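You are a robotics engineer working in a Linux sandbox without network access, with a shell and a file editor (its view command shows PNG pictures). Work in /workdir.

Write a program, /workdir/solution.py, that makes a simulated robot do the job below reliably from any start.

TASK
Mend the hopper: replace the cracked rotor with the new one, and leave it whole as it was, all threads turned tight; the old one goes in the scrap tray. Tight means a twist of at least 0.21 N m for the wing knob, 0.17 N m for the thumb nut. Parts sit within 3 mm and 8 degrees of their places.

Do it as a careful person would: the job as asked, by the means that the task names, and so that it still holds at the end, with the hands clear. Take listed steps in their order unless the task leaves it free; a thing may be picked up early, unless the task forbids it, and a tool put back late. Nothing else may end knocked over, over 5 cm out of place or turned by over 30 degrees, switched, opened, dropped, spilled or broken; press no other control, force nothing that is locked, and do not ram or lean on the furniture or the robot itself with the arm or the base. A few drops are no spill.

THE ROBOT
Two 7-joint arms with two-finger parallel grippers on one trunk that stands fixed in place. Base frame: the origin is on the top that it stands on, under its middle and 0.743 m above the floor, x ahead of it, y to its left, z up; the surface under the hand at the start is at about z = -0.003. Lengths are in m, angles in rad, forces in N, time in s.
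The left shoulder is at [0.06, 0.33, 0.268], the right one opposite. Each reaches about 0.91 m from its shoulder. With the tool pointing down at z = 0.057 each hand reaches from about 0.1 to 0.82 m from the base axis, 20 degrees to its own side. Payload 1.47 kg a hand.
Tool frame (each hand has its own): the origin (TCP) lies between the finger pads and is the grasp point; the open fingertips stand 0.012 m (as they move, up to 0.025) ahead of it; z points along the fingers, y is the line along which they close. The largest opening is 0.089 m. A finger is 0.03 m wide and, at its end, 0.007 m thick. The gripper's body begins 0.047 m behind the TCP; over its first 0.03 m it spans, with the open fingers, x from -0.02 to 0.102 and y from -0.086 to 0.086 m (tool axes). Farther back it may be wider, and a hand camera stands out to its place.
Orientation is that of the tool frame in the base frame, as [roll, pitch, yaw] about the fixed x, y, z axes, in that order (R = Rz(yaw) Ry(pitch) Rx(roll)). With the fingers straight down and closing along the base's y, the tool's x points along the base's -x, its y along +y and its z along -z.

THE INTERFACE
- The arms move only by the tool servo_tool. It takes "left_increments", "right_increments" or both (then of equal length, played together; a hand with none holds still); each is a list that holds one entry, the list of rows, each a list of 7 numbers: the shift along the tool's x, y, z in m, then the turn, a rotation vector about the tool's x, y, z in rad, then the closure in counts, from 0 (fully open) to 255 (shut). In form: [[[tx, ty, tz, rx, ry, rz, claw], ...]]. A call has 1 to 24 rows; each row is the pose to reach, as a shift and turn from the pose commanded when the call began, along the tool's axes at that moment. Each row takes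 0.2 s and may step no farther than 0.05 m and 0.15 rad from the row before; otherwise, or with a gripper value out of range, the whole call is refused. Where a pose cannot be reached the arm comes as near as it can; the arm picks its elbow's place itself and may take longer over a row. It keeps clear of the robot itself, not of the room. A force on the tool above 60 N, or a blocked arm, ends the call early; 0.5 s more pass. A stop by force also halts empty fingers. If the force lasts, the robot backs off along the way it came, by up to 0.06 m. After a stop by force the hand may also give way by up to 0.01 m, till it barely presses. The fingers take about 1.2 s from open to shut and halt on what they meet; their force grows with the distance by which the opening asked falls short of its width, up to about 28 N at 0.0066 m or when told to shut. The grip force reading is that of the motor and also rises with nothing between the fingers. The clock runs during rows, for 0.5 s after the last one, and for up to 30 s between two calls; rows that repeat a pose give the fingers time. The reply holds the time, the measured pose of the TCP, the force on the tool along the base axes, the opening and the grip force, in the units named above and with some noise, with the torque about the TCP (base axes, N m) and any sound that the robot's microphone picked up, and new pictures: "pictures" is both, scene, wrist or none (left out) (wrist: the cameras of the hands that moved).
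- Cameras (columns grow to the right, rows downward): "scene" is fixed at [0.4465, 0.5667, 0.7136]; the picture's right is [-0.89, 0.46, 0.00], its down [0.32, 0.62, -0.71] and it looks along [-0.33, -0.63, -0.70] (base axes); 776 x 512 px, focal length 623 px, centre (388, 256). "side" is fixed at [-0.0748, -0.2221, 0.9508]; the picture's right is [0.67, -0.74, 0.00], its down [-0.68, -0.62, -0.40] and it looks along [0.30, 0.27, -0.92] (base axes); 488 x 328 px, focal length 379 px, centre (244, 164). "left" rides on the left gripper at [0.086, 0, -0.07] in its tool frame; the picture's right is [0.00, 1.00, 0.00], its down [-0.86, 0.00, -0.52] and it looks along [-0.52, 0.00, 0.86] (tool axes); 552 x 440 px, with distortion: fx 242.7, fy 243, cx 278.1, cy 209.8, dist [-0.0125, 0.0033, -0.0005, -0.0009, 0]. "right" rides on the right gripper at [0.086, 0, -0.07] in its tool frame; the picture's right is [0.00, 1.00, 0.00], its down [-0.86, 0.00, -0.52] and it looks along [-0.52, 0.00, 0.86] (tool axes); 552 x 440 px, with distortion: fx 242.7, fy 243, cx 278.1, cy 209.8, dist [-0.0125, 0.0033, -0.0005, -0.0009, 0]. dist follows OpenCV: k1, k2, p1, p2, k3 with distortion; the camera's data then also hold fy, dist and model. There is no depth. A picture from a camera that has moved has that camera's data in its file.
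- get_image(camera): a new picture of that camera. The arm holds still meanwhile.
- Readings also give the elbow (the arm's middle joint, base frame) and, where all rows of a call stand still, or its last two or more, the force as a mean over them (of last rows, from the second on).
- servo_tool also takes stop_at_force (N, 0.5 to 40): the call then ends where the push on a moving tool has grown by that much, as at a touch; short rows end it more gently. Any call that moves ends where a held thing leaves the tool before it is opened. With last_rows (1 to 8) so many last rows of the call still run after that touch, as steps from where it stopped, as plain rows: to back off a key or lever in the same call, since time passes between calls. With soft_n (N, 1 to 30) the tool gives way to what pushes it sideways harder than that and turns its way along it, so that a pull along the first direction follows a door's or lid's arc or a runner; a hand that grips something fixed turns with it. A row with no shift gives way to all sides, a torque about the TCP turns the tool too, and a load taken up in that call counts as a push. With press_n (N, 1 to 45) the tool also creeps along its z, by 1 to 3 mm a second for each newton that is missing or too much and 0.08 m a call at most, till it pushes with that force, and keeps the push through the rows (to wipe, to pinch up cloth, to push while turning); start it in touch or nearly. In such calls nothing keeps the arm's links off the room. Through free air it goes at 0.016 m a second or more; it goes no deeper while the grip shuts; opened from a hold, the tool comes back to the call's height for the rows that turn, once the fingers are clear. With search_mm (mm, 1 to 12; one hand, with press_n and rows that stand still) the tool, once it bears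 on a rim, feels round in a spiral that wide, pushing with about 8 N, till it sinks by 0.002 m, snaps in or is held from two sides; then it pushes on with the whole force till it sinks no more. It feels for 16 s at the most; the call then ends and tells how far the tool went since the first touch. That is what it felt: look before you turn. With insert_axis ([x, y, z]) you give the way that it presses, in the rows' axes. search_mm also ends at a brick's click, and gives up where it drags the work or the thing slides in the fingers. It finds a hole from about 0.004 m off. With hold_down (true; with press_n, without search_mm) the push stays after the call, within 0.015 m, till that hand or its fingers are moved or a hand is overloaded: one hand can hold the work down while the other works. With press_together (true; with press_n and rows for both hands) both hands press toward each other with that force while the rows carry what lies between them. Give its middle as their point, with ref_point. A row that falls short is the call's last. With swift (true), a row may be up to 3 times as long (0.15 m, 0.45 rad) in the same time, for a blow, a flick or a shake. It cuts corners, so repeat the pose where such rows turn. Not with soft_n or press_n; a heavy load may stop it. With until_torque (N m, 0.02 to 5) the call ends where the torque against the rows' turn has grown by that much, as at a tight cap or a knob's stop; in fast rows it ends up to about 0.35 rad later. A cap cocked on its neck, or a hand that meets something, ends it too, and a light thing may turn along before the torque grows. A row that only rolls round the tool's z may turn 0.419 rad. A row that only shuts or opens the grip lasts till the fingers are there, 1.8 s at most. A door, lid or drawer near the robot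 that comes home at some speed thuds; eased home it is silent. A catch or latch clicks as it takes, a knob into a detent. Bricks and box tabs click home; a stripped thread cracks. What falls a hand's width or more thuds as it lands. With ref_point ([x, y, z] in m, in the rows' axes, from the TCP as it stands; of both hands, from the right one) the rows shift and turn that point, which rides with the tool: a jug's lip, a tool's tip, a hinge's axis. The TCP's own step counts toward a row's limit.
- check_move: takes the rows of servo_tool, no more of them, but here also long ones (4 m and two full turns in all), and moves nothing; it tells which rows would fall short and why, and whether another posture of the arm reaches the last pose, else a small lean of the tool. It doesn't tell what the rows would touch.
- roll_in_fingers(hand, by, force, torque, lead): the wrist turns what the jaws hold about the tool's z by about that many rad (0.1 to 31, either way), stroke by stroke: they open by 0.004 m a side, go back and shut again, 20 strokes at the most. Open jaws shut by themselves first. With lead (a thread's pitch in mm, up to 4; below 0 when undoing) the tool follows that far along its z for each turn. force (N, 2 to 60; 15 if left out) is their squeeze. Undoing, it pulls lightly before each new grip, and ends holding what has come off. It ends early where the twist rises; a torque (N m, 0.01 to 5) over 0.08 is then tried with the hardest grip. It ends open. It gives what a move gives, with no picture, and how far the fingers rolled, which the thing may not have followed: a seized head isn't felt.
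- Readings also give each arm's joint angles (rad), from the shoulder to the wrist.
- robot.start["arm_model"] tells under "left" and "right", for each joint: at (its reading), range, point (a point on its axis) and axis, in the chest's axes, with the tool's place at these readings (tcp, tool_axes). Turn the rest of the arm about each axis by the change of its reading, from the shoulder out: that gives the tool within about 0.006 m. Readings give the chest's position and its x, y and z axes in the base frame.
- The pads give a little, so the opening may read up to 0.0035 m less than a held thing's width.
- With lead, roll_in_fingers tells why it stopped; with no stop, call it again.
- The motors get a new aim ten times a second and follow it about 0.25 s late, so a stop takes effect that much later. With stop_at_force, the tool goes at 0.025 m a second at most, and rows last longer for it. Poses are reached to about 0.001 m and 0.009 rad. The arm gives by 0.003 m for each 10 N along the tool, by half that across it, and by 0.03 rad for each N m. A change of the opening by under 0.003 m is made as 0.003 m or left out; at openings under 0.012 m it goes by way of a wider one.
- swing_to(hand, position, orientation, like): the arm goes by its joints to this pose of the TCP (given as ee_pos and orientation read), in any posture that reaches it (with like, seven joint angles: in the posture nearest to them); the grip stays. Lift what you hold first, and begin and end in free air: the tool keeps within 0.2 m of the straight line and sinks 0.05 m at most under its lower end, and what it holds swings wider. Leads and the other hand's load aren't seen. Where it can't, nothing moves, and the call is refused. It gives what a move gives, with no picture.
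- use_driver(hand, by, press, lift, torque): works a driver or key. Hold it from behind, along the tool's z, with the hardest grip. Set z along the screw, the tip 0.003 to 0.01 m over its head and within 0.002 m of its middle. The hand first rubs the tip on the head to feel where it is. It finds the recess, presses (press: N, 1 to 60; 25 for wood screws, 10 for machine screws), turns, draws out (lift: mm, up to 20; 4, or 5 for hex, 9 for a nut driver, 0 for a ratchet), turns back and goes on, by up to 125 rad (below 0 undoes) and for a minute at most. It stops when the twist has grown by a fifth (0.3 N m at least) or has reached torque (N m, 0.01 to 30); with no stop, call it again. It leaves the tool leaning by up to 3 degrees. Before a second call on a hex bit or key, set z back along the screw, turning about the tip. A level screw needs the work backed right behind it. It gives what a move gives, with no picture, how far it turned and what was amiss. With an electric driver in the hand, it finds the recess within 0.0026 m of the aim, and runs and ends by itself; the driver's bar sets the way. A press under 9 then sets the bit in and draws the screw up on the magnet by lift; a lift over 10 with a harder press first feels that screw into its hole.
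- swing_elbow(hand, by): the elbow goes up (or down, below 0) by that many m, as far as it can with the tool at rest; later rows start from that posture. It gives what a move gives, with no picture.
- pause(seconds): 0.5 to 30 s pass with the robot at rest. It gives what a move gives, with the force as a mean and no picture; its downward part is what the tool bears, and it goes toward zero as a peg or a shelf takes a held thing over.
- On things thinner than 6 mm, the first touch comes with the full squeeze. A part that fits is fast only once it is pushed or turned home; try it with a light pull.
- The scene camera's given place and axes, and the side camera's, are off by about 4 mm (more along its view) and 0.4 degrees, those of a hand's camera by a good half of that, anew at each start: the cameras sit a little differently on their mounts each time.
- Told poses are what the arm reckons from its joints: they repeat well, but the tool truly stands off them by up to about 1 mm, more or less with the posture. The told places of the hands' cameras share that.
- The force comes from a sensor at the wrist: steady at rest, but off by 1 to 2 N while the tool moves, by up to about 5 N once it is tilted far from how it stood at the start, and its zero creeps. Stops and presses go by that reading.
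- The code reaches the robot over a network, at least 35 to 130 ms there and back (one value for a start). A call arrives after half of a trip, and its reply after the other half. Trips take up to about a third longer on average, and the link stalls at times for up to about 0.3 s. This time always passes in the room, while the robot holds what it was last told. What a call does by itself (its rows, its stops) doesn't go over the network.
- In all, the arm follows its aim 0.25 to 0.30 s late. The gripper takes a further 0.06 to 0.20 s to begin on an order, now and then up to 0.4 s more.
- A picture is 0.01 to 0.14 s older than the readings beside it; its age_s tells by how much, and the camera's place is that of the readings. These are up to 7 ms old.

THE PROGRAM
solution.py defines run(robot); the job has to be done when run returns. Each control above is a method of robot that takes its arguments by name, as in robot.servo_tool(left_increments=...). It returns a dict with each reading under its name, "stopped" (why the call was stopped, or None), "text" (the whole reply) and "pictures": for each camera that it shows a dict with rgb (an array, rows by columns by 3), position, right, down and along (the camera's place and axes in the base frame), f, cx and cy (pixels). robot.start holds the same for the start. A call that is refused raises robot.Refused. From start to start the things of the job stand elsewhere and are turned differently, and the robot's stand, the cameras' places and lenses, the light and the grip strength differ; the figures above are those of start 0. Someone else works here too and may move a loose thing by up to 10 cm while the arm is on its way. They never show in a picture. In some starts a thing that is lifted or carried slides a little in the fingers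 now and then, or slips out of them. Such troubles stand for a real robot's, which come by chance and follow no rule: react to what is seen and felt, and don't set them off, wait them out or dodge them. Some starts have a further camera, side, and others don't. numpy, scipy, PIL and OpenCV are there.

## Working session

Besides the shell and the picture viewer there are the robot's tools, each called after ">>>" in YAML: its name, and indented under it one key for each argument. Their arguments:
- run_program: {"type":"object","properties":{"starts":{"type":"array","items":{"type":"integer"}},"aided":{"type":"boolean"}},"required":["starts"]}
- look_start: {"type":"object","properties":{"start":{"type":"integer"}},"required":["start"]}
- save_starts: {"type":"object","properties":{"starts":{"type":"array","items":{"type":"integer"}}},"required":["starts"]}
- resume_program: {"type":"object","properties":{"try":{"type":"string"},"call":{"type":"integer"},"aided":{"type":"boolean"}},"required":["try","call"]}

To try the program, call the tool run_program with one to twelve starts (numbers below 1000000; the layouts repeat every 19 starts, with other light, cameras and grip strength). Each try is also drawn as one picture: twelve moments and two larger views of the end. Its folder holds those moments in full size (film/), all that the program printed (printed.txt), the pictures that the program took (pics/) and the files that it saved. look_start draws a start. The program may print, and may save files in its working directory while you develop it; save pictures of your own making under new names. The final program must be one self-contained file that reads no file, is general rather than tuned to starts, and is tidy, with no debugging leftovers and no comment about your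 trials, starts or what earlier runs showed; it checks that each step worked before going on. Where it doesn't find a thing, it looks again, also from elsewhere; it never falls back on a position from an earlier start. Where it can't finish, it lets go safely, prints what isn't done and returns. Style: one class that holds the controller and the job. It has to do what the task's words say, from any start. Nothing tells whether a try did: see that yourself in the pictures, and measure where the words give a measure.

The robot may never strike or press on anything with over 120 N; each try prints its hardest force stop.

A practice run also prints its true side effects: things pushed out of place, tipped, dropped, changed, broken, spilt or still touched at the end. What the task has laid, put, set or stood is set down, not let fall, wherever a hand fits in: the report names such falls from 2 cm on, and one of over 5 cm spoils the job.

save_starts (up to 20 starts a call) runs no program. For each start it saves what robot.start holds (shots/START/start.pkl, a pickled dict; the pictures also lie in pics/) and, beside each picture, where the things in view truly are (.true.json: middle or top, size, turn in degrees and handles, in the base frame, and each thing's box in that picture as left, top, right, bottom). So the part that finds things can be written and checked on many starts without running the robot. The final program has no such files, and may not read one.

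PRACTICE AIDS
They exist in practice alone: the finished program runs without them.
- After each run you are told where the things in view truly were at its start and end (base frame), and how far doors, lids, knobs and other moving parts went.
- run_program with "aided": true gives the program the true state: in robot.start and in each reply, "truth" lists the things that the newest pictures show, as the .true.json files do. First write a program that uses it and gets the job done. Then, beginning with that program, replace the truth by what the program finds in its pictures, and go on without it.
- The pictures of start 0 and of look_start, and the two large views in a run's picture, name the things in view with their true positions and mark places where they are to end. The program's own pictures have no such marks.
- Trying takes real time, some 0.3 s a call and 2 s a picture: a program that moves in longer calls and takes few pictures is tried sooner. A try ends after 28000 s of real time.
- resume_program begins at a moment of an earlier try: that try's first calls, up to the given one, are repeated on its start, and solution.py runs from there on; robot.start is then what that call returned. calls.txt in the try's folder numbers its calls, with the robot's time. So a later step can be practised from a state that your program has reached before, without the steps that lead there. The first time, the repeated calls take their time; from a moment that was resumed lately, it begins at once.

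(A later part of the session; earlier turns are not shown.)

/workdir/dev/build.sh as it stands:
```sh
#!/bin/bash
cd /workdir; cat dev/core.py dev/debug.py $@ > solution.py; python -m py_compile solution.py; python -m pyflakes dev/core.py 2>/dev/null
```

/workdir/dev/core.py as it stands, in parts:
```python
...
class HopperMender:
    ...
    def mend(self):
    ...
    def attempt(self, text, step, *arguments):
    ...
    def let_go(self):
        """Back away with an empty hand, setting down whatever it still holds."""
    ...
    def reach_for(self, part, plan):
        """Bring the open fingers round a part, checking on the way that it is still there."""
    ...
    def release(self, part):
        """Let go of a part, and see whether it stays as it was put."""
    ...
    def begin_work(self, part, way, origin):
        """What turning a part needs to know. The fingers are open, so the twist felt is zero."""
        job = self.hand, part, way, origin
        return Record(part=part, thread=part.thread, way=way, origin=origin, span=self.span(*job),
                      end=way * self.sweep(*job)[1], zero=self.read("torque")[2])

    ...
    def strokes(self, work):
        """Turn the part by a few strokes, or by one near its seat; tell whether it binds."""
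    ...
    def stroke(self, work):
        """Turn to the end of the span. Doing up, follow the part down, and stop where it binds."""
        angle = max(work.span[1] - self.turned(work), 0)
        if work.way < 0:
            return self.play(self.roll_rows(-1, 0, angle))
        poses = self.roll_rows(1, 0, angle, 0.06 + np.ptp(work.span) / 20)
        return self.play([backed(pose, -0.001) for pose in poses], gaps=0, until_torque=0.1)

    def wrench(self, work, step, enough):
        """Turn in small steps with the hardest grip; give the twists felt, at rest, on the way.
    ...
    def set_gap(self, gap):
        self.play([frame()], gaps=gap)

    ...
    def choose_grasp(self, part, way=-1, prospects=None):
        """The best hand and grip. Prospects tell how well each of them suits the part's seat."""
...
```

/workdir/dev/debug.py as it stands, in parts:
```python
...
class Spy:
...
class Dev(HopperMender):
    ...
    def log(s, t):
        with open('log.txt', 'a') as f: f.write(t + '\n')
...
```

```bash
cd /workdir; sed -n 176,257p dev/core.py; sed -n 547,726p dev/core.py
```

```text
def make_thing(name, outlines, solids, symmetry, lumps=(), **more):
    """Small things also come as convex lumps (face 0), with bores in their top (1) or foot (-1)."""
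    return Record(name=name, outline=np.vstack(outlines), solids=np.array(solids, float),
                  colour=int(outlines[0][0, 6]), lumps=lumps, symmetry=symmetry, pose=None,
                  seated=False, astray=False, **more)


def make_base():
    return make_thing(
        "hopper",
        [oblong(60.1, 57.85, 6, (6.8, 48.8, GREY, -1), corner=6),
         oblong(113.4, 63, 7, (6.8, 6.8, GREY, 0), corner=4), ring(45, 36, (49.7, 49.7, GREY, 1))],
        [solid(0, 0, 6.8, core=(113.4, 63)), solid(2, 6.8, 49.4, core=(58.1, 55.9)),
         solid(5.5, 49.4, 81.2), *(solid(6, 6.8, 49.6, at=(x, 0)) for x in (-95.5, 95.5)),
         *(solid(3, 49.6, 63, at=(x, 0)) for x in (-95.5, 95.5))], 2)


# A part is gripped over its width, with the fingertips at tip_height, by one of its grips
# (sideways offset, heading), turned by one of loose_turns. It goes on its seat turned by one
# of seat_turns, and sinks by lead_in once it is in line. A thread is worked in strokes that
# span the given angles from the grip, with some spare turn for tightening; the fingers stay
# within a window of angles from square to the hopper, where they clear the bowl.
def make_nut(side):
    return make_thing(
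        "thumb nut",
        [ring(11, 32, (5.1, 14.1, YELLOW, 1)), ring(-2.85, 12, (14.3, 14.3, YELLOW, 1))],
        [solid(11.7, 0, 14.1)], 360,
        [(lathed((10.7, 4.6), (11.2, 5.1), (11.2, 13.8), (10.7, 14.3)), 0),
         (lathed((5.7, 0), (5.7, 6)), 0), (lathed((2.85, 14.2)), 1), (lathed((2.85, 0)), -1)],
        seat=(95.5 * side, 0, 53.2), lead_in=3.6, middle=9.6,
        width=23, tip_height=3.5, grips=[(0, 0)], loose_turns=angles_round(24),
        seat_turns=np.add.outer([0, 0.15, -0.15, 0.3, -0.3, 0.45, -0.45], [0, np.pi]).ravel(),
        thread=Record(length=5.8, turns=6.5, engaged=6.5, span=(-0.41, 0.41), window=0.56, spare=0,
                      opening=29, strokes=4, step=0.06, tight=0.17, proofs=4, twists=[]))


def make_knob():
    body = ring(9.85, 28, (0, 17, RED, 1))
    wings = oblong(19.2, 3, 2, (3.3, 16.5, RED, 1), corner=1.5)
    return make_thing(
        "wing knob", [body[abs(body[:, 1]) > 5], wings[abs(wings[:, 0]) > 13.5]],
        [solid(10.3, 0, 18), solid(0, 3.3, 16.5, core=(19.2, 3))], 2,
        [(lathed((10.05, 0), (10.05, 16.9), (7, 19), (2.5, 19.7)), 0),
         (np.array([*product((-19.3, 19.3), (-3, 3), (3.3, 16.3))]), 0), (lathed((2.85, 0)), -1)],
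        seat=(0, 0, 72.7), lead_in=2.9, middle=9.8, width=20.2, tip_height=3.5, grips=[(0, 0)],
        loose_turns=angles_round(2), seat_turns=angles_round(24),
        thread=Record(length=6, turns=6.5, engaged=6.5, span=(0, np.pi), window=None, spare=1,
                      opening=52, strokes=1, step=0.025, tight=0.21, proofs=12, twists=[]))


def make_bowl():
    ears = oblong(107.4, 11.85, 3, (0, 3.6, BLUE, 1), corner=2)
    return make_thing(
        "bowl",
        [ring(59, 60, (70.2, 70.2, BLUE, 1)), ring(-40.2, 30, (8, 9.5, BLUE, 1)),
         ears[abs(ears[:, 0]) > 64]]
        + [ring(-3.6, 10, (0, 3.6, BLUE, 1), (x, 0)) for x in (-95.5, 95.5)],
        [solid(60, 35, 70.2, 54), solid(55, 9, 35, 50), solid(54, 0, 9, 42),
         *(solid(0, 0, 3.6, at=(x, 0), core=(27.4, 11.9)) for x in (-80, 80))], 2,
        seat=(0, 0, 49.6), lead_in=13, middle=35, width=5, tip_height=53.5,
        grips=list(product((56.2, -56.2), angles_round(2))), loose_turns=[0], seat_turns=[0],
        thread=None)


def make_rotor(name):
    face, top = (5, 5.1, GREY, 0), (22.7, 22.7, GREY, 0)
    holes = [ring(-12.1, 14, face, at) for at in ring(28.4, 6, face)[:, :2]]
    return make_thing(
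        name, [ring(44, 48, face), ring(12.7, 16, top), ring(-4.6, 6, top), *holes],
        [solid(44, 0, 5.1), solid(13.5, 0, 22.7)], 6, seat=(0, 0, 49.6), lead_in=19, middle=11,
        width=25, tip_height=8, grips=[(0, 0)], loose_turns=angles_round(24),
        seat_turns=angles_round(6), thread=None)


def make_tray(half_x, half_y, height):
    rim = oblong(half_x, half_y, 6, (height / 3, height, YELLOW, 1), corner=18)
    core = half_x - 10, half_y - 10
    return make_thing("scrap tray", [rim], [solid(11, 0, height, 3, core=core),
                                            solid(11, 0, 4, core=core)], 2)



    def lower_to(self, height):
        """Go straight down to a touch, at most to just under this height; give how far over it."""
        self.move(raised(self.tool(), height - 0.004 - self.tool()[2, 3]), 0.002, stop_at_force=2)
        return self.tool()[2, 3] - height

    def slide_on(self, goal):
        """Lower the held part onto its seat, feeling round for it if it bears on the rim."""
        if self.lower_to(goal[2, 3]) > 0.003:
            self.play([frame()] * 2, press_n=4.5, search_mm=3,
                      insert_axis=(-self.tool()[2, :3]).tolist())
        return abs(self.tool()[2, 3] - goal[2, 3]) < 0.003

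    def start_thread(self, part, goal, room):
        """Dab round till the part drops onto its thread, and turn it on till it catches."""
        lead_in, highest, misses = part.lead_in * self.scale, -1, 0
        for dab in range(22):
            spot = spiral(misses, 0.0006) @ goal
            if dab:
                self.move(at_least(self.tool(), goal[2, 3] + lead_in + 0.003))
                self.move(raised(spot, lead_in + 0.003))
            height = self.lower_to(goal[2, 3])
            if not -0.003 < height < lead_in + 0.003:
                break
            highest = max(highest, height)
            if not dab or height < max(lead_in / 2, highest - 0.0015):
                poses = self.roll_rows(1, 0, min(room, 0.9), 0.2)
                self.play([backed(pose, -0.0002 * n) for n, pose in enumerate(poses, 1)])
                if self.is_fast():
                    return True
            goal, misses = (spot, 0) if misses and height < highest - 0.002 else (goal, misses + 1)
        return False

    def push(self):
        """How hard the hand bears down."""
        return self.read("ft_force")[2] - np.median(self.arms[self.hand].weights[-3:])

    def is_fast(self):
        """Pull lightly at what the fingers hold; then ease off, as the hopper would come along."""
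        def pulls(step):
            for _ in range(6):
                self.play([frame((0, 0, step))])
                yield -self.push()

        if not any(pull > 1.7 for pull in pulls(-0.0006)):
            return False
        if not any(pull < 1.2 for pull in pulls(0.0008)):
            raise RuntimeError("the pull on the hand does not ease")
        return True

    def begin_work(self, part, way, origin):
        """What turning a part needs to know. The fingers are open, so the twist felt is zero."""
        job = self.hand, part, way, origin
        return Record(part=part, thread=part.thread, way=way, origin=origin, span=self.span(*job),
                      end=way * self.sweep(*job)[1], zero=self.read("torque")[2])

    def unscrew(self, part, origin):
        work, thread = self.begin_work(part, -1, origin), part.thread
        self.set_gap(0)
        self.require_grip(part)
        if thread.engaged > thread.turns / 3:
            self.loosen(work)
        else:
            thread.engaged = 0
        while thread.engaged > 0.5 or self.is_fast():
            if thread.engaged < -thread.turns:
                thread.engaged = thread.turns / 2
                raise RuntimeError(f"the {part.name} does not come off its thread")
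            if thread.engaged < -1:  # what binds at the end of its thread is freed by turning it in
                self.play(self.roll_rows(1, 0, 0.5))
            self.strokes(work)

    def loosen(self, work):
        twists = self.wrench(work, 0.1, lambda twists: len(twists) > 6 and max(twists[-6:]) < 0.08)
        if min(twists[-3:]) >= 0.08:
            raise RuntimeError(f"the {work.part.name} does not come loose")
        self.stroke(work)
        work.thread.engaged -= work.span[1] / (2 * np.pi)

    def screw_home(self, part, origin):
        thread, work = part.thread, self.begin_work(part, 1, origin)
        self.set_gap(0)
        self.require_grip(part)
        snug = self.stroke(work)
        self.set_gap(thread.opening * self.scale)
        tool = self.tool()
        self.settle(downward((*self.seat(part)[:2, 3], tool[2, 3]), heading_of(tool)))
        work = self.begin_work(part, 1, origin)
        while not snug:
            if thread.engaged > 2 * thread.turns:
                thread.engaged = thread.turns / 2
                raise RuntimeError(f"the {part.name} does not draw tight")
            snug = self.strokes(work)
        thread.engaged = thread.turns
        part.pose = self.seat(part)
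        self.tighten(work)

    def tighten(self, work):
        """Turn a snug part on till the twist has been well over its mark several times.

        Where the pads keep slipping, grip after grip, a smaller margin will do.
        """
        thread = work.thread

        def proven(twists):
            surplus = np.array(thread.twists + twists) - thread.tight
            return surplus[-1] > 0.17 or (surplus > 0.035).sum() >= thread.proofs

        thread.twists += self.wrench(work, thread.step, proven)
        barely = sum(twist > thread.tight + 0.01 for twist in thread.twists) > 2
        if not (proven([]) or barely and len(thread.twists) > 36):
            raise RuntimeError(f"the {work.part.name} may not be tight yet")

    def turned(self, work):
        """How far the hand has turned, the way that the work goes, from where it gripped."""
        angle, least = work.way * turn_of(inv(work.origin) @ self.tool())[2], work.span[0] - 1
        return least + (angle - least) % (2 * np.pi)

    @staticmethod
    def roll_rows(way, start, end, step=0.415):
        count = max(1, int(np.ceil(abs(end - start) / step)))
        return [spin(way * angle) for angle in np.linspace(start, end, count + 1)[1:]]

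    def too_high(self, work):
        """How far the hand stands over the height at which it should grip the part."""
        grasp = self.seat(work.part) @ self.grip_frame(work.part, work.part.grips[0])
        return self.tool()[2, 3] - grasp[2, 3]

    def regrip(self, work, gap, strokes=0):
        """Open, turn back and grip again at the part's height, after so many quick strokes."""
        advance = frame((0, 0, np.clip(self.too_high(work) - GIVE * self.push(), -0.002, 0.002)))
        back, ahead = np.array(work.span) - min(self.turned(work), work.span[1] + 0.05)
        opening, rows, at = work.thread.opening * self.scale, [], 0
        for stroke in range(strokes + 1):
            if stroke:
                rows += [(pose, gap) for pose in self.roll_rows(work.way, back, ahead)]
                at = ahead
            poses = [spin(work.way * at)] + self.roll_rows(work.way, at, back)
            rows += [(pose, opening) for pose in poses] + [(poses[-1], gap)]
        self.play([frame()] + [advance @ pose for pose, _ in rows],
                  gaps=[opening] + [gap for _, gap in rows])

    def strokes(self, work):
        """Turn the part by a few strokes, or by one near its seat; tell whether it binds."""
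        thread = work.thread
        count = 1 if work.way > 0 and thread.engaged > thread.turns - 1.5 else thread.strokes
        self.regrip(work, work.part.width * self.scale - 0.0045, count - 1)
        self.require_grip(work.part)
        thread.engaged += work.way * count * np.ptp(work.span) / (2 * np.pi)
        work.part.pose = self.seat(work.part)
        return self.stroke(work)

    def stroke(self, work):
        """Turn to the end of the span. Doing up, follow the part down, and stop where it binds."""
        angle = max(work.span[1] - self.turned(work), 0)
        if work.way < 0:
            return self.play(self.roll_rows(-1, 0, angle))
        poses = self.roll_rows(1, 0, angle, 0.06 + np.ptp(work.span) / 20)
        return self.play([backed(pose, -0.001) for pose in poses], gaps=0, until_torque=0.1)

    def wrench(self, work, step, enough):
        """Turn in small steps with the hardest grip; give the twists felt, at rest, on the way.

        The hand bears down, short of scraping with its fingertips, or the hopper would turn along.
        """
        if work.end - self.turned(work) < 0.7:
            self.regrip(work, 0)
        self.play([frame(), frame((0, 0, GIVE * (HOLD_DOWN - self.push())))], gaps=0)
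        twists = []
        for _ in range(int(np.clip((work.end + 0.03 - self.turned(work)) / step, 1, 60))):
            headroom = max(self.too_high(work) + 0.0012, 0)
            advance = min(0.7 * GIVE * (HOLD_DOWN - self.push()), headroom)
            self.play([frame((0, 0, advance), (0, 0, work.way * step))])
            twists.append(work.way * (self.read("torque")[2] - work.zero))
            self.require_grip(work.part)
            if enough(twists):
                break
        return twists

    # ---- Moving ----
```

```bash
cd /workdir; dev/py sm.py 046 1 | grep -A1 "^1[0-9][0-9]:" | grep "tw" | sed 's/.*| tw//' | cut -c1-250; dev/py sm.py 046 | grep "^189" | cut -c250-900; grep -B14 -A12 -m1 "fell short" runs/046_start170/log.txt | cut -c1-250
```

```text
 (9) 17 16 17 16 44 / (5) 10 17 8 32 41 / (7) 11 21 28 30 51
 (30) 17 22 20 37 60 / (5) 16 21 29 20 39 / (9) 15 24 26 25 25
 (13) 23 23 23 23 41 / (5) 19 22 27 30 28 / (6) 9 15 17 14 40
 (5) 9 5 1 2 2 / (25) 13 12 12 25 44 / (7) 15 21 29 27 24 / (10) 21 19 21 31 34
 (28) 13 18 25 31 32 / (9) 8 4 16 18 30 / (2) 25 32 / (6) 18 24 22 33 31
170: new rotor is not between fingers; #412  ['left hand out of reach,approached as far as the arm can: ; arm fell short
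 (19) 24 23 26 27 45 / (6) 18 23 30 30 25 / (5) 15 21 13 28 40
173: v32 cracked rotor [-1.0,0.5,-2.5] 1.5 0/0 [-0.5,-0.1,0.0] q0.59/0.64/56; bowl is not between fingers; thumb nut may not be tight yet; #741 : thud']; thumb nut slipped out of fingers; thumb nut may not be tight yet
 (23) 20 18 14 23 46 / (14) 25 16 15 10 5 / (10) 0 1 7 17 25 / (12) 21 20 14 12 4 / (12) 4 5 14 17 24
 (29) 12 14 24 26 47 / (4) 17 18 27 35 / (11) 6 12 24 28 36
 (12) 27 29 27 26 25 / (9) 19 28 31 31 31 / (6) 16 28 30 32 28
 (16) 33 31 32 33 39 / (7) 24 18 19 32 31 / (6) 17 26 27 21 22
 (20) 32 29 30 29 28 / (8) 19 22 26 30 22 / (8) 24 22 20 15 7 / (4) 10 20 24 25
 (13) 21 22 22 22 39 / (4) 12 3 32 36 / (5) 15 22 25 31 31
[-0.0,-0.9,1.0] 0.2 1/1 [-0.1,0.6,4.7] q0.24/0.9/256; thumb nut slipped out of fingers; v70 thumb nut [-2.7,-0.2,1.7] -0.0 72/67 [2.2,0.6,-1.3] q0.52/0.52/1
 plan new rotor left score 17 head 50 lean 26
  #396 837s set_gap l [194.8,405.1,189.2] y-159 F[-0.1,0.0,-0.9] Tz-0.03 g45.6/0.2 q-0.0/-0.1  
  #398 842s glide l [224.3,376.6,189.7] y50 F[0.1,-0.2,-0.6] Tz-0.05 g45.6/0.0 q-0.8/-2.2  
  #399 843s glide l [223.8,374.9,97.1] y50 F[-0.1,-0.2,-0.6] Tz-0.04 g45.6/0.0 q-1.0/-2.3  
 v34 locate new rotor err [-1.0,-0.2,-1.1] -0.3d tilt 0/0 moved 0.1 q[0.92]
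  #403 847s reach_for l [214.1,363.6,65.0] y50 F[0.0,0.2,-0.5] Tz-0.03 g45.6/0.0 q-1.1/-2.3  
  #404 849s reach_for l [205.0,352.4,34.0] y49 F[0.1,0.5,-0.7] Tz-0.02 g45.6/0.0 q-1.2/-2.3  
 v35 locate new rotor err [-1.1,-0.3,-1.1] -0.3d tilt 0/0 moved 0.2 q[0.92]
  #407 851s settle l [204.9,352.5,33.9] y50 F[-0.2,0.2,-0.4] Tz-0.02 g45.6/0.1 q-1.2/-2.3  
  #408 852s set_gap l [204.9,352.4,34.0] y50 F[0.2,0.2,0.5] Tz-0.04 g28.4/27.8 q-1.2/-2.3  
  #409 855s take l [217.9,368.6,82.5] y50 F[-0.2,0.1,-1.0] Tz-0.03 g28.4/27.4 q-1.0/-2.3  
  #410 857s swing l [218.5,368.9,199.7] y50 F[0.2,0.2,-0.6] Tz-0.04 g28.4/27.5 q-0.7/-2.2  
  #411 861s swing l [293.5,413.6,199.7] y-135 F[0.0,0.2,-0.3] Tz0.04 g28.4/28.1 q0.0/0.8  
  #412 863s swing l [295.2,413.9,119.2] y-135 F[-0.4,0.0,-0.6] Tz0.03 g28.4/27.4 q-1.1/1.5  !! ['left hand out of reach,approached as far as the arm can: row 5 (row 5: joint 4 at its end (1 is at the shoulder); short by 0.016 m and 0.0 rad)']
!! TROUBLE the arm fell short
PRINT Trying to fit the new rotor: the arm fell short
  #414 866s withdraw l [295.1,413.9,189.5] y-135 F[0.1,0.2,-0.3] Tz0.04 g28.4/27.7 q-0.7/1.5  
  #415 868s swing l [297.8,411.0,148.7] y-105 F[-0.6,0.2,-0.3] Tz-0.01 g28.4/28.3 q-0.0/1.6  
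  #416 870s swing l [297.5,411.4,84.8] y-105 F[0.1,0.2,-0.3] Tz0.03 g28.4/28.1 q0.0/1.8  
 v36 held new rotor err [-0.3,-0.3,-1.2] 0.1d tilt 0/0 slid [-0.5, -0.2, -0.2] q0.87/0.89/56
  #419 874s touch_down l [297.6,411.5,45.4] y-105 F[0.1,-0.2,-0.6] Tz0.04 g28.4/28.5 q0.2/2.0  
  #420 876s touch_down l [297.4,411.1,34.0] y-105 F[-0.5,0.0,1.5] Tz0.01 g28.4/28.1 q0.2/2.2 SR 8: force 
  #421 877s set_gap l [297.3,411.1,33.9] y-105 F[-0.1,0.0,0.0] Tz0.03 g45.6/0.0 q0.2/2.2  
  #422 879s release l [297.1,411.5,113.3] y-105 F[-0.2,0.1,-0.4] Tz0.02 g45.6/0.1 q0.0/1.7  
 v37 locate new rotor err [-1.4,-0.2,-1.1] -0.2d tilt 0/0 moved 0.5 q[0.96]
  #425 881s set_gap l [297.3,411.4,113.4] y-105 F[-0.3,-0.2,-0.4] Tz0.01 g45.6/0.1 q0.0/1.7  
  #427 885s withdraw l [297.2,411.6,189.8] y-105 F[-0.5,-0.2,0.1] Tz0.0 g45.6/0.0 q0.0/1.5  
```

```bash
cd /workdir; for s in 167 173; do grep -B4 -A2 "thud" runs/046_start$s/log.txt | cut -c1-200; grep "examine" runs/046_start$s/log.txt | cut -c1-160; done; cat runs/046_start167/printed.txt | tail -5; ls runs/046_start167 | head -30 | tr '\n' ' '
```

```text
 v56 locate thumb nut err [-0.7,-0.2,-0.1] -0.5d tilt 0/0 moved 0.3 q[0.7]
  #530 1076s set_gap l [291.6,202.8,27.5] y-103 F[0.2,-1.1,1.7] Tz0.04 g22.9/28.1 q1.1/1.3  
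  #531 1078s take l [291.3,202.9,59.1] y-103 F[0.0,-1.0,0.7] Tz0.04 g22.9/28.1 q1.0/1.3  
  #532 1079s swing l [291.9,203.1,174.3] y-103 F[0.1,-1.0,1.2] Tz0.02 g22.9/27.4 q0.7/1.4  
  #533 1080s swing l [304.4,152.1,200.4] y-123 F[0.2,-1.1,1.6] Tz0.04 g0.0/17.5 q0.4/1.4 stopped: the held thing left the tool !! ['heard: thud']
!! TROUBLE the thumb nut slipped out of the fingers
PRINT Trying to fit the thumb nut: the thumb nut slipped out of the fingers
 v11-13 examine [300. 200.  21.] thumb nut err [-1.1,0.1,-0.1] 0.5d tilt 0/0 q0.73 seated 0 astray 0 4s
 v45-50 examine [380. 400.  90.] bowl err [-0.5,0.0,-0.8] 0.1d tilt 0/0 q0.8 seated 0 astray 0 50s
 v57-59 examine [304. 152.  64.] NOT thumb nut err [83.1,212.3,54.9] 0.4d tilt 0/0 q0.9 seated 0 astray 1 1s
 v63-62 examine [ 135. -239.   28.] NOT thumb nut err [83.1,212.3,54.9] 0.4d tilt 0/0 q0 seated 0 astray 1 0s
 v64-66 examine [247. 448.  10.] thumb nut err [-0.5,0.0,-0.2] 0.2d tilt 87/90 q0.5 seated 0 astray 1 4s
 v71-73 examine [375. 503.  11.] thumb nut err [-0.3,-0.3,0.4] -0.2d tilt 41/40 q0.52 seated 0 astray 1 4s
 v78-80 examine [380. 500.   9.] thumb nut err [-1.1,-0.1,-0.1] 0.0d tilt 0/0 q0.73 seated 0 astray 0 4s
  #736 1459s settle r [260.0,238.5,17.4] y-120 F[0.0,0.4,-0.5] Tz0.02 g40.7/0.0 q0.0/0.2  
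  #737 1460s settle r [260.0,239.0,17.2] y-120 F[0.2,0.4,-0.4] Tz0.02 g40.7/0.0 q0.0/0.2  
  #738 1461s set_gap r [260.1,239.0,17.2] y-120 F[0.2,0.2,-0.2] Tz0.02 g22.6/28.2 q0.0/0.2  
  #739 1463s take r [260.6,239.0,49.3] y-120 F[0.0,0.3,-0.9] Tz0.01 g22.6/27.9 q0.0/0.2  
  #741 1465s glide r [260.2,238.5,153.7] y-120 F[0.3,0.2,-0.6] Tz0.02 g0.0/18.5 q0.0/0.2 SR 6: the held thing left the tool !! ['heard: thud']
!! TROUBLE the thumb nut slipped out of the fingers
PRINT Trying to fit the thumb nut: the thumb nut slipped out of the fingers
 v12-14 examine [340.   0.  -0.] thumb nut err [-2.4,0.7,-0.9] 0.4d tilt 0/0 q0.75 seated 0 astray 0 4s
 v58-63 examine [260. 239.  55.] thumb nut err [-1.5,1.8,-0.9] -0.2d tilt 0/0 q0.84 seated 0 astray 0 11s
The hopper is mended.
calls.txt film film.png log.txt pics printed.txt solution.py state_0.pkl state_104.pkl state_122.pkl state_188.pkl state_217.pkl state_284.pkl state_310.pkl state_363.pkl state_38.pkl state_437.pkl state_458.pkl state_518.pkl state_539.pkl state_620.pkl state_661.pkl state_772.pkl state_850.pkl state_858.pkl v 
```

```bash
cd /workdir; cat > dev/e26.py <<'E'
class Check(Dev):
    def install(s, part):
        super().install(part)
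        if part.thread and not getattr(part, 'checked', False):
            part.checked = True; f = lambda t: ' '.join(f'{x*100:.0f}' for x in t)
            done = sorted(part.thread.twists)[-4:]
            origin = s.reach_for(part, s.choose_grasp(part)); work = s.begin_work(part, -1, origin); s.set_gap(0)
            tw = s.wrench(work, 0.015, lambda t: len(t) > 14 and max(t[-5:]) < 0.06)
            s.log(f'BREAK {part.name} | {f(done)} | {f(tw)}')
            s.release(part); part.thread.twists = []; part.thread.engaged -= 0.1
            super().install(part)
def run(robot):
    m = Check(Spy(robot))
    try: m.mend()
    except Exception: m.log(traceback.format_exc()); raise
E
dev/build.sh dev/e26.py
```

```text
(no output)
```

>>> run_program:
  starts: [173,179,184,171,172,174,175,176]
  aided: true

```text
start 173: the program ran to its end; ended at 2254 s after 1368 calls; force stops 0; side effects: none; picture: runs/047_start173/film.png
truly, at the start (base frame, m): hopper base middle [0.221, 0.111, 0.031], turned -47.0 degrees; rotor middle [0.263, 0.337, 0.002], turned -115.0 degrees; hopper bowl middle [0.221, 0.111, 0.075], turned -47.0 degrees; wing knob middle [0.221, 0.111, 0.073], turned -47.0 degrees; thumb nut middle [0.157, 0.18, 0.051], turned -47.0 degrees; thumb nut middle [0.286, 0.042, 0.051], turned -47.0 degrees; cracked rotor middle [0.221, 0.111, 0.051], turned -47.0 degrees; scrap tray top [0.313, -0.144, -0.005], turned -84.0 degrees; leaflet middle [0.557, 0.119, 0.118], turned -95.0 degrees; scrap tray middle [0.313, -0.144, 0.002], turned -84.0 degrees; oil can middle [0.571, 0.679, 0.088], turned -64.0 degrees; insulating tape middle [0.655, -0.288, 0.001], turned -84.0 degrees
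truly, at the end (base frame, m): hopper base middle [0.221, 0.111, 0.031], turned -47.0 degrees; rotor middle [0.221, 0.111, 0.051], turned -167.0 degrees; hopper bowl middle [0.222, 0.112, 0.075], turned -47.0 degrees; wing knob middle [0.221, 0.111, 0.073], turned 141.0 degrees; thumb nut middle [0.157, 0.181, 0.051], turned 63.0 degrees; thumb nut middle [0.286, 0.042, 0.051], turned -66.0 degrees; cracked rotor middle [0.313, -0.143, 0.006], turned 11.0 degrees; scrap tray top [0.313, -0.144, -0.005], turned -84.0 degrees
Not done: fit the thumb nut; see that the cracked

start 179: the program ran to its end; ended at 2090 s after 1153 calls; force stops 0; side effects: none; picture: runs/047_start179/film.png
truly, at the start (base frame, m): hopper base middle [0.242, -0.015, 0.037], turned -109.0 degrees; rotor middle [0.039, 0.212, 0.006], turned -92.0 degrees; hopper bowl middle [0.242, -0.015, 0.084], turned -109.0 degrees; wing knob middle [0.242, -0.015, 0.082], turned -109.0 degrees; thumb nut middle [0.274, 0.081, 0.058], turned -109.0 degrees; thumb nut middle [0.209, -0.112, 0.058], turned -109.0 degrees; cracked rotor middle [0.242, -0.015, 0.059], turned -109.0 degrees; scrap tray top [0.216, -0.271, -0.003], turned -88.0 degrees; leaflet middle [0.506, 0.031, 0.129], turned -88.0 degrees; scrap tray middle [0.216, -0.271, 0.004], turned -88.0 degrees; insulating tape middle [0.546, -0.442, 0.003], turned -88.0 degrees
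truly, at the end (base frame, m): hopper base middle [0.241, -0.014, 0.037], turned -108.0 degrees; rotor middle [0.241, -0.014, 0.059], turned -168.0 degrees; hopper bowl middle [0.242, -0.014, 0.084], turned -109.0 degrees; wing knob middle [0.241, -0.014, 0.082], turned 65.0 degrees; thumb nut middle [0.273, 0.083, 0.058], turned -14.0 degrees; thumb nut middle [0.209, -0.111, 0.058], turned -26.0 degrees; cracked rotor middle [0.215, -0.271, 0.01], turned -118.0 degrees; scrap tray top [0.216, -0.271, -0.003], turned -88.0 degrees
The hopper is mended.

start 184: the program ran to its end; ended at 2323 s after 1172 calls; force stops 0; side effects: none; picture: runs/047_start184/film.png
truly, at the start (base frame, m): hopper base middle [0.176, 0.113, 0.032], turned -87.0 degrees; rotor middle [0.392, 0.295, 0.002], turned -165.0 degrees; hopper bowl middle [0.176, 0.113, 0.078], turned -87.0 degrees; wing knob middle [0.176, 0.113, 0.075], turned -87.0 degrees; thumb nut middle [0.171, 0.211, 0.053], turned -87.0 degrees; thumb nut middle [0.181, 0.015, 0.053], turned -87.0 degrees; cracked rotor middle [0.176, 0.113, 0.053], turned -87.0 degrees; scrap tray top [0.305, -0.143, -0.005], turned -87.0 degrees; leaflet middle [0.587, 0.109, 0.127], turned -88.0 degrees; scrap tray middle [0.305, -0.143, 0.002], turned -87.0 degrees; insulating tape middle [0.64, -0.304, 0.001], turned 93.0 degrees; oil can middle [0.605, 0.666, 0.086], turned -67.0 degrees
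truly, at the end (base frame, m): hopper base middle [0.176, 0.113, 0.032], turned -87.0 degrees; rotor middle [0.176, 0.113, 0.053], turned 153.0 degrees; hopper bowl middle [0.176, 0.114, 0.078], turned -87.0 degrees; wing knob middle [0.176, 0.113, 0.075], turned -21.0 degrees; thumb nut middle [0.17, 0.211, 0.053], turned -40.0 degrees; thumb nut middle [0.181, 0.016, 0.053], turned 2.0 degrees; cracked rotor middle [0.305, -0.145, 0.007], turned -87.0 degrees; scrap tray top [0.305, -0.143, -0.005], turned -87.0 degrees
The hopper is mended.

start 171: the program ran to its end; ended at 2016 s after 1256 calls; force stops 0; side effects: none; picture: runs/047_start171/film.png
truly, at the start (base frame, m): hopper base middle [0.211, 0.012, 0.038], turned -83.0 degrees; rotor middle [0.268, 0.227, 0.009], turned -66.0 degrees; hopper bowl middle [0.211, 0.012, 0.082], turned -83.0 degrees; wing knob middle [0.211, 0.012, 0.079], turned -83.0 degrees; thumb nut middle [0.2, 0.106, 0.057], turned -83.0 degrees; thumb nut middle [0.222, -0.083, 0.057], turned -83.0 degrees; cracked rotor middle [0.211, 0.012, 0.058], turned -83.0 degrees; scrap tray top [0.242, -0.232, 0.001], turned -91.0 degrees; leaflet middle [0.48, -0.043, 0.135], turned -94.0 degrees; scrap tray middle [0.242, -0.232, 0.009], turned -91.0 degrees; insulating tape middle [0.562, -0.42, 0.006], turned -91.0 degrees
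truly, at the end (base frame, m): hopper base middle [0.21, 0.013, 0.038], turned -84.0 degrees; rotor middle [0.21, 0.012, 0.058], turned -143.0 degrees; hopper bowl middle [0.21, 0.013, 0.082], turned -84.0 degrees; wing knob middle [0.21, 0.013, 0.079], turned -121.0 degrees; thumb nut middle [0.199, 0.107, 0.057], turned -43.0 degrees; thumb nut middle [0.221, -0.082, 0.057], turned 130.0 degrees; cracked rotor middle [0.241, -0.233, 0.013], turned -92.0 degrees; scrap tray top [0.242, -0.232, 0.001], turned -91.0 degrees
The hopper is mended.

start 172: the program ran to its end; ended at 1944 s after 1054 calls; force stops 0; side effects: none; picture: runs/047_start172/film.png
truly, at the start (base frame, m): hopper base middle [0.275, 0.08, 0.037], turned -73.0 degrees; rotor middle [0.398, 0.37, 0.004], turned -47.0 degrees; hopper bowl middle [0.275, 0.08, 0.086], turned -73.0 degrees; wing knob middle [0.275, 0.08, 0.083], turned -73.0 degrees; thumb nut middle [0.244, 0.182, 0.059], turned -73.0 degrees; thumb nut middle [0.306, -0.022, 0.059], turned -73.0 degrees; cracked rotor middle [0.275, 0.08, 0.059], turned -73.0 degrees; scrap tray top [0.311, -0.233, -0.005], turned -92.0 degrees; scrap tray middle [0.311, -0.233, 0.003], turned -92.0 degrees; leaflet middle [0.607, 0.023, 0.128], turned -95.0 degrees
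truly, at the end (base frame, m): hopper base middle [0.276, 0.082, 0.037], turned -73.0 degrees; rotor middle [0.276, 0.082, 0.059], turned -133.0 degrees; hopper bowl middle [0.276, 0.081, 0.086], turned -73.0 degrees; wing knob middle [0.276, 0.082, 0.083], turned 30.0 degrees; thumb nut middle [0.245, 0.184, 0.059], turned 123.0 degrees; thumb nut middle [0.307, -0.02, 0.059], turned 23.0 degrees; cracked rotor middle [0.312, -0.236, 0.008], turned -92.0 degrees; scrap tray top [0.311, -0.234, -0.005], turned -92.0 degrees
The hopper is mended.

start 174: the program ran to its end; ended at 2043 s after 1098 calls; force stops 0; side effects: none; picture: runs/047_start174/film.png
truly, at the start (base frame, m): hopper base middle [0.3, 0.184, 0.043], turned -69.0 degrees; rotor middle [0.249, 0.423, 0.011], turned 151.0 degrees; hopper bowl middle [0.3, 0.184, 0.09], turned -69.0 degrees; wing knob middle [0.3, 0.184, 0.088], turned -69.0 degrees; thumb nut middle [0.263, 0.28, 0.064], turned -69.0 degrees; thumb nut middle [0.337, 0.088, 0.064], turned -69.0 degrees; cracked rotor middle [0.3, 0.184, 0.064], turned -69.0 degrees; scrap tray top [0.309, -0.187, 0.003], turned -91.0 degrees; leaflet middle [0.596, 0.004, 0.129], turned -94.0 degrees; oil can middle [0.671, 0.595, 0.097], turned -71.0 degrees; scrap tray middle [0.309, -0.187, 0.011], turned -91.0 degrees
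truly, at the end (base frame, m): hopper base middle [0.3, 0.184, 0.043], turned -69.0 degrees; rotor middle [0.3, 0.184, 0.064], turned 51.0 degrees; hopper bowl middle [0.3, 0.185, 0.09], turned -69.0 degrees; wing knob middle [0.3, 0.184, 0.088], turned -4.0 degrees; thumb nut middle [0.264, 0.28, 0.064], turned -31.0 degrees; thumb nut middle [0.336, 0.088, 0.064], turned -14.0 degrees; cracked rotor middle [0.308, -0.189, 0.015], turned -92.0 degrees; scrap tray top [0.309, -0.187, 0.003], turned -91.0 degrees
The hopper is mended.

start 175: the program ran to its end; ended at 1938 s after 1014 calls; force stops 0; side effects: none; picture: runs/047_start175/film.png
truly, at the start (base frame, m): hopper base middle [0.229, 0.064, 0.038], turned -147.0 degrees; rotor middle [0.332, 0.302, 0.006], turned 177.0 degrees; hopper bowl middle [0.229, 0.064, 0.086], turned -147.0 degrees; wing knob middle [0.229, 0.064, 0.083], turned -147.0 degrees; thumb nut middle [0.316, 0.121, 0.059], turned -147.0 degrees; thumb nut middle [0.141, 0.008, 0.059], turned -147.0 degrees; cracked rotor middle [0.229, 0.064, 0.06], turned -147.0 degrees; scrap tray top [0.314, -0.238, -0.003], turned -87.0 degrees; leaflet middle [0.557, -0.035, 0.127], turned -81.0 degrees; scrap tray middle [0.314, -0.238, 0.004], turned -87.0 degrees; insulating tape middle [0.648, -0.402, 0.003], turned -87.0 degrees
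truly, at the end (base frame, m): hopper base middle [0.229, 0.065, 0.038], turned -147.0 degrees; rotor middle [0.229, 0.066, 0.06], turned 92.0 degrees; hopper bowl middle [0.229, 0.064, 0.086], turned -148.0 degrees; wing knob middle [0.229, 0.065, 0.083], turned -115.0 degrees; thumb nut middle [0.316, 0.121, 0.059], turned -76.0 degrees; thumb nut middle [0.141, 0.009, 0.059], turned -124.0 degrees; cracked rotor middle [0.316, -0.238, 0.01], turned -147.0 degrees; scrap tray top [0.315, -0.238, -0.003], turned -87.0 degrees
The hopper is mended.

start 176: the program ran to its end; ended at 2113 s after 1124 calls; force stops 0; side effects: none; picture: runs/047_start176/film.png
truly, at the start (base frame, m): hopper base middle [0.247, 0.118, 0.044], turned -61.0 degrees; rotor middle [0.201, 0.422, 0.011], turned -170.0 degrees; hopper bowl middle [0.247, 0.118, 0.093], turned -61.0 degrees; wing knob middle [0.247, 0.118, 0.091], turned -61.0 degrees; thumb nut middle [0.195, 0.212, 0.066], turned -61.0 degrees; thumb nut middle [0.3, 0.025, 0.066], turned -61.0 degrees; cracked rotor middle [0.247, 0.118, 0.066], turned -61.0 degrees; scrap tray top [0.304, -0.167, 0.002], turned -90.0 degrees; leaflet middle [0.554, 0.247, 0.137], turned -76.0 degrees; oil can middle [0.643, 0.626, 0.092], turned -70.0 degrees; scrap tray middle [0.304, -0.167, 0.009], turned -90.0 degrees; insulating tape middle [0.631, -0.345, 0.007], turned -90.0 degrees
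truly, at the end (base frame, m): hopper base middle [0.247, 0.118, 0.044], turned -60.0 degrees; rotor middle [0.247, 0.118, 0.066], turned 60.0 degrees; hopper bowl middle [0.247, 0.118, 0.093], turned -60.0 degrees; wing knob middle [0.247, 0.118, 0.091], turned 17.0 degrees; thumb nut middle [0.194, 0.211, 0.066], turned -43.0 degrees; thumb nut middle [0.3, 0.025, 0.066], turned -56.0 degrees; cracked rotor middle [0.306, -0.168, 0.015], turned -90.0 degrees; scrap tray top [0.304, -0.167, 0.002], turned -90.0 degrees
The hopper is mended.
```

```bash
cd /workdir; for s in 171 172 173 174 175 176 179 184; do echo $s; grep BREAK runs/047_start$s/log.txt | cut -c7-200; done; dev/py sm.py 047 | cut -c1-420
```

```text
171
wing knob | 23 25 34 51 | 14 15 13 13 13 13 10 7 10 9 7 8 6 8 6 5 5 7 5 6 6 4 5 4 13 18 15 17 17 17 16 16 15 15 17 16 12 14 14 13 12 12 10 11 10 9 8 7 6 7 6 3 6 5 4 4 -0 2
thumb nut | 22 22 24 25 | 9 8 8 5 5 1 1 1 -2 -2 5 7 8 8 7 11 14 15 14 20 22 16 17 11 18 15 15 15 12 9 6 9 12 12 7 6 9 8 6 4 4 4 5 3
thumb nut | 21 21 24 25 | 18 17 23 23 23 21 22 23 17 21 13 12 16 13 9 15 15 15 15 15 13 6 12 4 10 9 7 9 4 7 3 6 3 6 5 3 1 6 5 4 5 4 2
172
wing knob | 31 31 33 34 | 16 23 21 22 18 20 20 20 18 18 17 16 14 15 15 14 14 15 14 16 14 15 13 11 16 15 25 26 24 24 26 27 26 26 26 26 26 25 24 21 23 22 21 20 19 18 17 16 16 14 13 12 11 10 9 9 7 
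thumb nut | 12 12 35 | 12 14 16 8 9 6 9 8 7 5 5 4 12 17 16 20 13 25 14 22 8 19 16 17 13 -1 5 7 12 10 2 2 8 6 -0 3 2 -3 3
thumb nut | 21 23 27 31 | 3 13 21 14 13 20 30 26 24 26 19 17 15 14 21 18 15 14 6 13 3 14 13 12 11 8 9 5 4 9 -5 4 5 -6 -2
173
wing knob | 23 24 35 55 | 13 13 12 10 10 10 9 9 10 8 8 7 6 5 7 5 8 4 5 6 5 6 3 7 15 18 19 17 19 17 19 19 19 18 16 17 15 13 15 14 13 11 12 11 11 10 8 8 6 6 5 6 6 5 1 -1 3 2
thumb nut | 20 20 24 27 | 14 15 15 14 13 16 10 10 14 10 13 7 9 9 7 3 3 -0 1 -2
thumb nut | 19 22 23 25 | 16 13 19 17 16 15 13 12 13 17 15 9 16 10 10 8 9 8 5 7 7 -8 2 -0 -1 -4
174
wing knob | 24 25 25 50 | 25 25 22 22 20 18 22 20 18 19 20 13 15 16 16 18 15 16 15 18 16 15 12 16 18 24 26 26 24 25 23 23 27 26 22 23 22 22 22 21 17 19 18 17 15 15 15 14 13 11 11 10 9 8 6 6 5 5 
thumb nut | 22 28 33 37 | 8 14 14 18 11 15 15 23 26 13 19 22 20 4 18 16 10 3 14 9 -0 8 -0 -1 -5 4 -5
thumb nut | 19 28 34 35 | 22 19 20 21 21 20 17 17 16 11 13 17 10 9 12 11 7 -4 2 -11 19 18 18 19 18 25 17 19 8 22 21 13 7 18 8 16 13 -1 14 13 -0 -8 9 10 -7 9 1 4 -2 -0 -4
175
wing knob | 32 32 32 43 | 19 19 16 10 20 20 19 20 20 18 17 19 18 17 16 15 14 15 16 14 13 9 13 13 13 11 9 11 9 8 9 8 8 8 5 4 6 5 3 3 3 2
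thumb nut | 22 25 28 30 | 21 19 18 15 19 19 18 15 18 16 20 14 16 14 14 14 9 9 8 11 15 15 20 20 21 22 14 19 17 18 14 16 14 8 9 7 10 9 9 4 7 7 6 4 5 6 3 3 4 3 3
thumb nut | 21 29 33 35 | 5 8 11 14 13 17 24 17 24 28 33 32 29 26 15 18 14 24 23 22 20 16 21 15 20 8 -0 10 -0 14 7 9 9 10 -0 3
176
wing knob | 32 34 34 34 | 20 25 24 23 15 21 19 21 20 17 19 16 14 16 13 16 17 19 18 17 17 11 16 18 19 18 24 26 25 25 23 27 25 26 25 26 24 23 23 21 20 13 20 18 18 17 13 14 15 12 12 11 10 8 9 5 6 7
thumb nut | 25 28 30 37 | 12 9 13 12 3 9 13 17 13 22 17 25 24 29 23 30 22 23 13 21 19 7 5 14 11 9 8 11 11 6 -1 6 -2 5 -1 3 5
thumb nut | 22 28 32 34 | 23 19 9 20 12 10 13 9 9 8 10 15 2 10 11 14 14 22 25 24 25 26 15 22 21 25 17 19 21 21 21 7 10 7 8 1 9 11 8 5 7 3 6 1 3 6 6 4 3 26 38 45 62 75 93 106
179
wing knob | 32 33 33 45 | 23 23 20 20 19 17 17 17 16 16 16 16 15 13 14 15 15 14 16 12 12 11 12 9 15 22 27 32 33 32 30 31 33 29 30 32 29 29 29 29 27 25 23 23 22 20 19 17 17 15 15 13 13 12 10 9 8 
thumb nut | 21 27 28 28 | 18 15 12 12 8 9 13 12 11 7 7 5 7 9 14 15 20 12 18 16 17 25 23 14 21 15 16 11 3 15 6 7 7 11 8 7 9 3 7 -0 6 6 4 4 4 -3 3
thumb nut | 21 21 26 28 | 10 14 14 13 9 8 8 7 4 -0 9 11 8 14 13 20 16 12 14 20 10 16 17 12 9 6 13 12 6 11 3 7 6 8 5 3 1 -2 -1
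184
wing knob | 29 30 31 31 | 15 18 19 10 18 9 16 14 12 15 13 14 13 12 15 13 13 11 13 11 11 11 9 11 13 19 22 21 20 21 20 22 19 19 21 18 19 17 17 16 16 15 14 14 11 11 12 11 8 9 8 8 7 6 4 5 2 3 2
thumb nut | 24 27 29 31 | 16 14 12 10 6 11 7 7 7 4 7 7 9 9 14 14 17 16 23 20 25 23 13 14 12 11 10 16 13 5 6 8 11 9 12 10 3 5 3 6 -1 6 -0 4 5 3 2
thumb nut | 21 21 22 33 | 8 12 8 12 11 15 13 22 20 12 11 21 18 14 12 12 16 5 4 13 11 -0 6 -1 -2 -3 4 -0
171: thumb nut may not be tight yet x6
172: v18 bowl [0.8,0.8,1.2] -0.3 0/0 [0.5,-0.2,3.5] q0.46/0.94/56
173: v24 bowl [-0.9,-0.1,-0.8] -0.4 1/1 [-0.2,0.4,4.5] q0.17/0.92/256; v28 wing knob [-1.2,-0.0,-2.1] 1.5 0/0 [-1.0,0.2,-0.0] q0.22/0.64/5; v32 cracked rotor [-0.7,0.3,-2.0] 1.3 0/0 [-0.2,0.1,-0.0] q0.57/0.63/56; thumb nut may not be tight yet x5; thumb nut is not between fingers; thumb nut has moved; thumb nut is not between fingers; thumb nut has moved; thumb nut may not be tight yet; thumb nut is not between finge
174: v31 new rotor [0.8,-0.6,2.1] -0.1 0/0 [0.5,0.1,-1.6] q0.55/0.83/56; wing knob is not between fingers; v61 thumb nut [2.1,-0.8,0.1] 0.3 0/0 [-0.1,-0.1,0.0] q0.79/0.79/1
175: 
176: thumb nut is not between fingers; thumb nut has moved; thumb nut is not between fingers; thumb nut has moved
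179: thumb nut slipped out of fingers x2; v38 new rotor [-0.9,-0.4,-0.4] 0.1 2/2 [3.5,0.2,4.3] q0.22/0.86/256
184: thumb nut may not be tight yet
```

```bash
cd /workdir; for s in 171 173; do grep "twists\|^== \|TROUBLE" runs/047_start$s/log.txt | grep -v "look over\|bowl\|rotor" | cut -c1-150; done | head -75; cat > dev/e27.py <<'E'
class Check(Dev):
    def rel(s, part):
        T = s.robot.get_image(camera=s.hand).get('truth', [])
        b = [x for x in T if x['name'] == 'hopper base']; p = [x for x in T if x['name'] == part.name]
        if not b or not p: return np.nan
        p = min(p, key=lambda x: norm(part.pose[:3, 3] - x['centre']))
        return -((p['yaw'] - b[0]['yaw'] + 180) % 360 - 180)
    def wrench(s, work, step, enough):
        if not getattr(s, 'watch', 0): return super().wrench(work, step, enough)
        out = [f'start {s.rel(work.part):.0f}:']
        def spy(t): out.append(f'{t[-1]*100:.0f}@{s.rel(work.part):.0f}'); return enough(t)
        t = super().wrench(work, step, spy); s.log(f'CURVE {work.part.name} {work.way} ' + ' '.join(out)); return t
    def study(s, part):
        s.watch = 1
        origin = s.reach_for(part, s.choose_grasp(part)); work = s.begin_work(part, -1, origin); s.set_gap(0)
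        s.wrench(work, 0.03, lambda t: len(t) > 14 and max(t[-4:]) < 0.05)
        s.watch = 0; s.stroke(work); s.strokes(work); s.release(part); s.watch = 1
        for _ in range(4):
            try: s.install(part); break
            except RuntimeError as e: s.log(f'CURVE trouble {e}'); s.let_go()
        s.log(f'CURVE final {s.rel(part):.0f}'); s.watch = 0
def run(robot):
    m = Check(Spy(robot))
    try:
        m.attempt('s', m.survey)
        for nut in m.nuts: m.attempt('study', m.study, nut); m.attempt('off', m.set_aside, nut)
        m.attempt('off', m.set_aside, m.bowl); m.attempt('study', m.study, m.knob)
    except Exception: m.log(traceback.format_exc()); raise
E
dev/build.sh dev/e27.py
```

```text
== take off the thumb nut (call 36)
 twists 7 8 3 3 -0 -0 3 2
== take off the thumb nut (call 120)
 twists 7 3 2 2 -0 2 2
== take off the wing knob (call 232)
 twists 11 8 6 16 17 14 10 6 2 3 4 3 4
== fit the wing knob (call 367)
 twists 22 22 22 23 23 23 22 25 16 22 20 20 19 17 17 7 13 11 12 11 9 9 9 7 7 8 4 7 17 34 51
 twists 14 15 13 13 13 13 10 7 10 9 7 8 6 8 6 5 5 7 5 6 6 4 5 4 13 18 15 17 17 17 16 16 15 15 17 16 12 14 14 13 12 12 10 11 10 9 8 7 6 7 6 3 6 5 4 4 -
 twists 14 14 13 13 11 13 12 10 10 8 7 7 7 9 6 5 8 16 17 16 17 15 18 17 40
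== fit the thumb nut (call 620)
 twists 10 11 5 -1 12 9 17 15 25 24 19 19 12
!! TROUBLE the thumb nut may not be tight yet
 twists 9 18 22 19 15 9 5 3 5 14 18 22
 twists 9 8 8 5 5 1 1 1 -2 -2 5 7 8 8 7 11 14 15 14 20 22 16 17 11 18 15 15 15 12 9 6 9 12 12 7 6 9 8 6 4 4 4 5 3
 twists 13 15 18 12 8 6 2 13 16 20 23 16 18 15
!! TROUBLE the thumb nut may not be tight yet
 twists 9 17 25 19 14 11 5 2 -2 12 23 24
== fit the thumb nut (call 893)
 twists 10 16 16 21 19 24 16 13 11 5 1 1 6
!! TROUBLE the thumb nut may not be tight yet
 twists 11 8 5 -4 7 21 17 18 16 10 8 4 4 9
!! TROUBLE the thumb nut may not be tight yet
 twists 8 11 5 -2 6 18 25
 twists 18 17 23 23 23 21 22 23 17 21 13 12 16 13 9 15 15 15 15 15 13 6 12 4 10 9 7 9 4 7 3 6 3 6 5 3 1 6 5 4 5 4 2
 twists 10 14 17 14 22 20 17 16 9 7 6 4 7 17
!! TROUBLE the thumb nut may not be tight yet
 twists 11 2 4 0 10 18 21 16 16 12 9 6 5 12
!! TROUBLE the thumb nut may not be tight yet
 twists 9 10 6 0 9 15 20 17 13 8 11 8 3 10
== move the hand clear (call 1255)
== take off the thumb nut (call 37)
 twists 2 7 5 2 2 2 2
== take off the thumb nut (call 144)
 twists 1 4 4 3 1 2 2
== take off the wing knob (call 276)
 twists 12 7 6 16 18 13 9 5 2 1 2 -0 2
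== fit the wing knob (call 410)
 twists 18 18 18 20 24 23 22 21 22 22 18 22 22 19 19 18 16 14 13 14 11 11 10 6 9 8 6 7 6 6 3 4 19 35 55
 twists 13 13 12 10 10 10 9 9 10 8 8 7 6 5 7 5 8 4 5 6 5 6 3 7 15 18 19 17 19 17 19 19 19 18 16 17 15 13 15 14 13 11 12 11 11 10 8 8 6 6 5 6 6 5 1 -1 
 twists 9 9 7 7 5 5 4 4 3 8 12 10 11 14 15 15 18 18 18 19 18 18 41
== fit the thumb nut (call 657)
 twists 2 1 11 14 15 20 20 27 20 11 13 6 3 -3
!! TROUBLE the thumb nut may not be tight yet
 twists 17 15 10 1 -3 5 8 24 19 15 12 10 5 5
!! TROUBLE the thumb nut may not be tight yet
 twists 16 16 10 6 5 1 9 17 18 17 12 10 7 5
 twists 14 15 15 14 13 16 10 10 14 10 13 7 9 9 7 3 3 -0 1 -2
 twists 19 13 12 8 1 2 14 14 17 13 13 11 6 4
!! TROUBLE the thumb nut may not be tight yet
 twists 15 15 12 10 4 -4 6 14 24 15 15 11 10 6
!! TROUBLE the thumb nut may not be tight yet
 twists 20 17 12 12 8 -1 4 15 19 19 16 11 11 4
== fit the thumb nut (call 1029)
 twists 9 0 -4 1 10 13 16 17 18 22 15 14 9 6
!! TROUBLE the thumb nut may not be tight yet
!! TROUBLE the thumb nut is not between the fingers
!! TROUBLE the thumb nut has moved
!! TROUBLE the thumb nut is not between the fingers
!! TROUBLE the thumb nut has moved
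 twists 13 7 3 3 8 15 25 23 19 16 12 12 8 8
!! TROUBLE the thumb nut may not be tight yet
 twists 16 6 4 3 3 10 17 15 19 16 11 7 8 8
 twists 16 13 19 17 16 15 13 12 13 17 15 9 16 10 10 8 9 8 5 7 7 -8 2 -0 -1 -4
!! TROUBLE the thumb nut is not between the fingers
!! TROUBLE the thumb nut has moved
== move the hand clear (call 1367)
```

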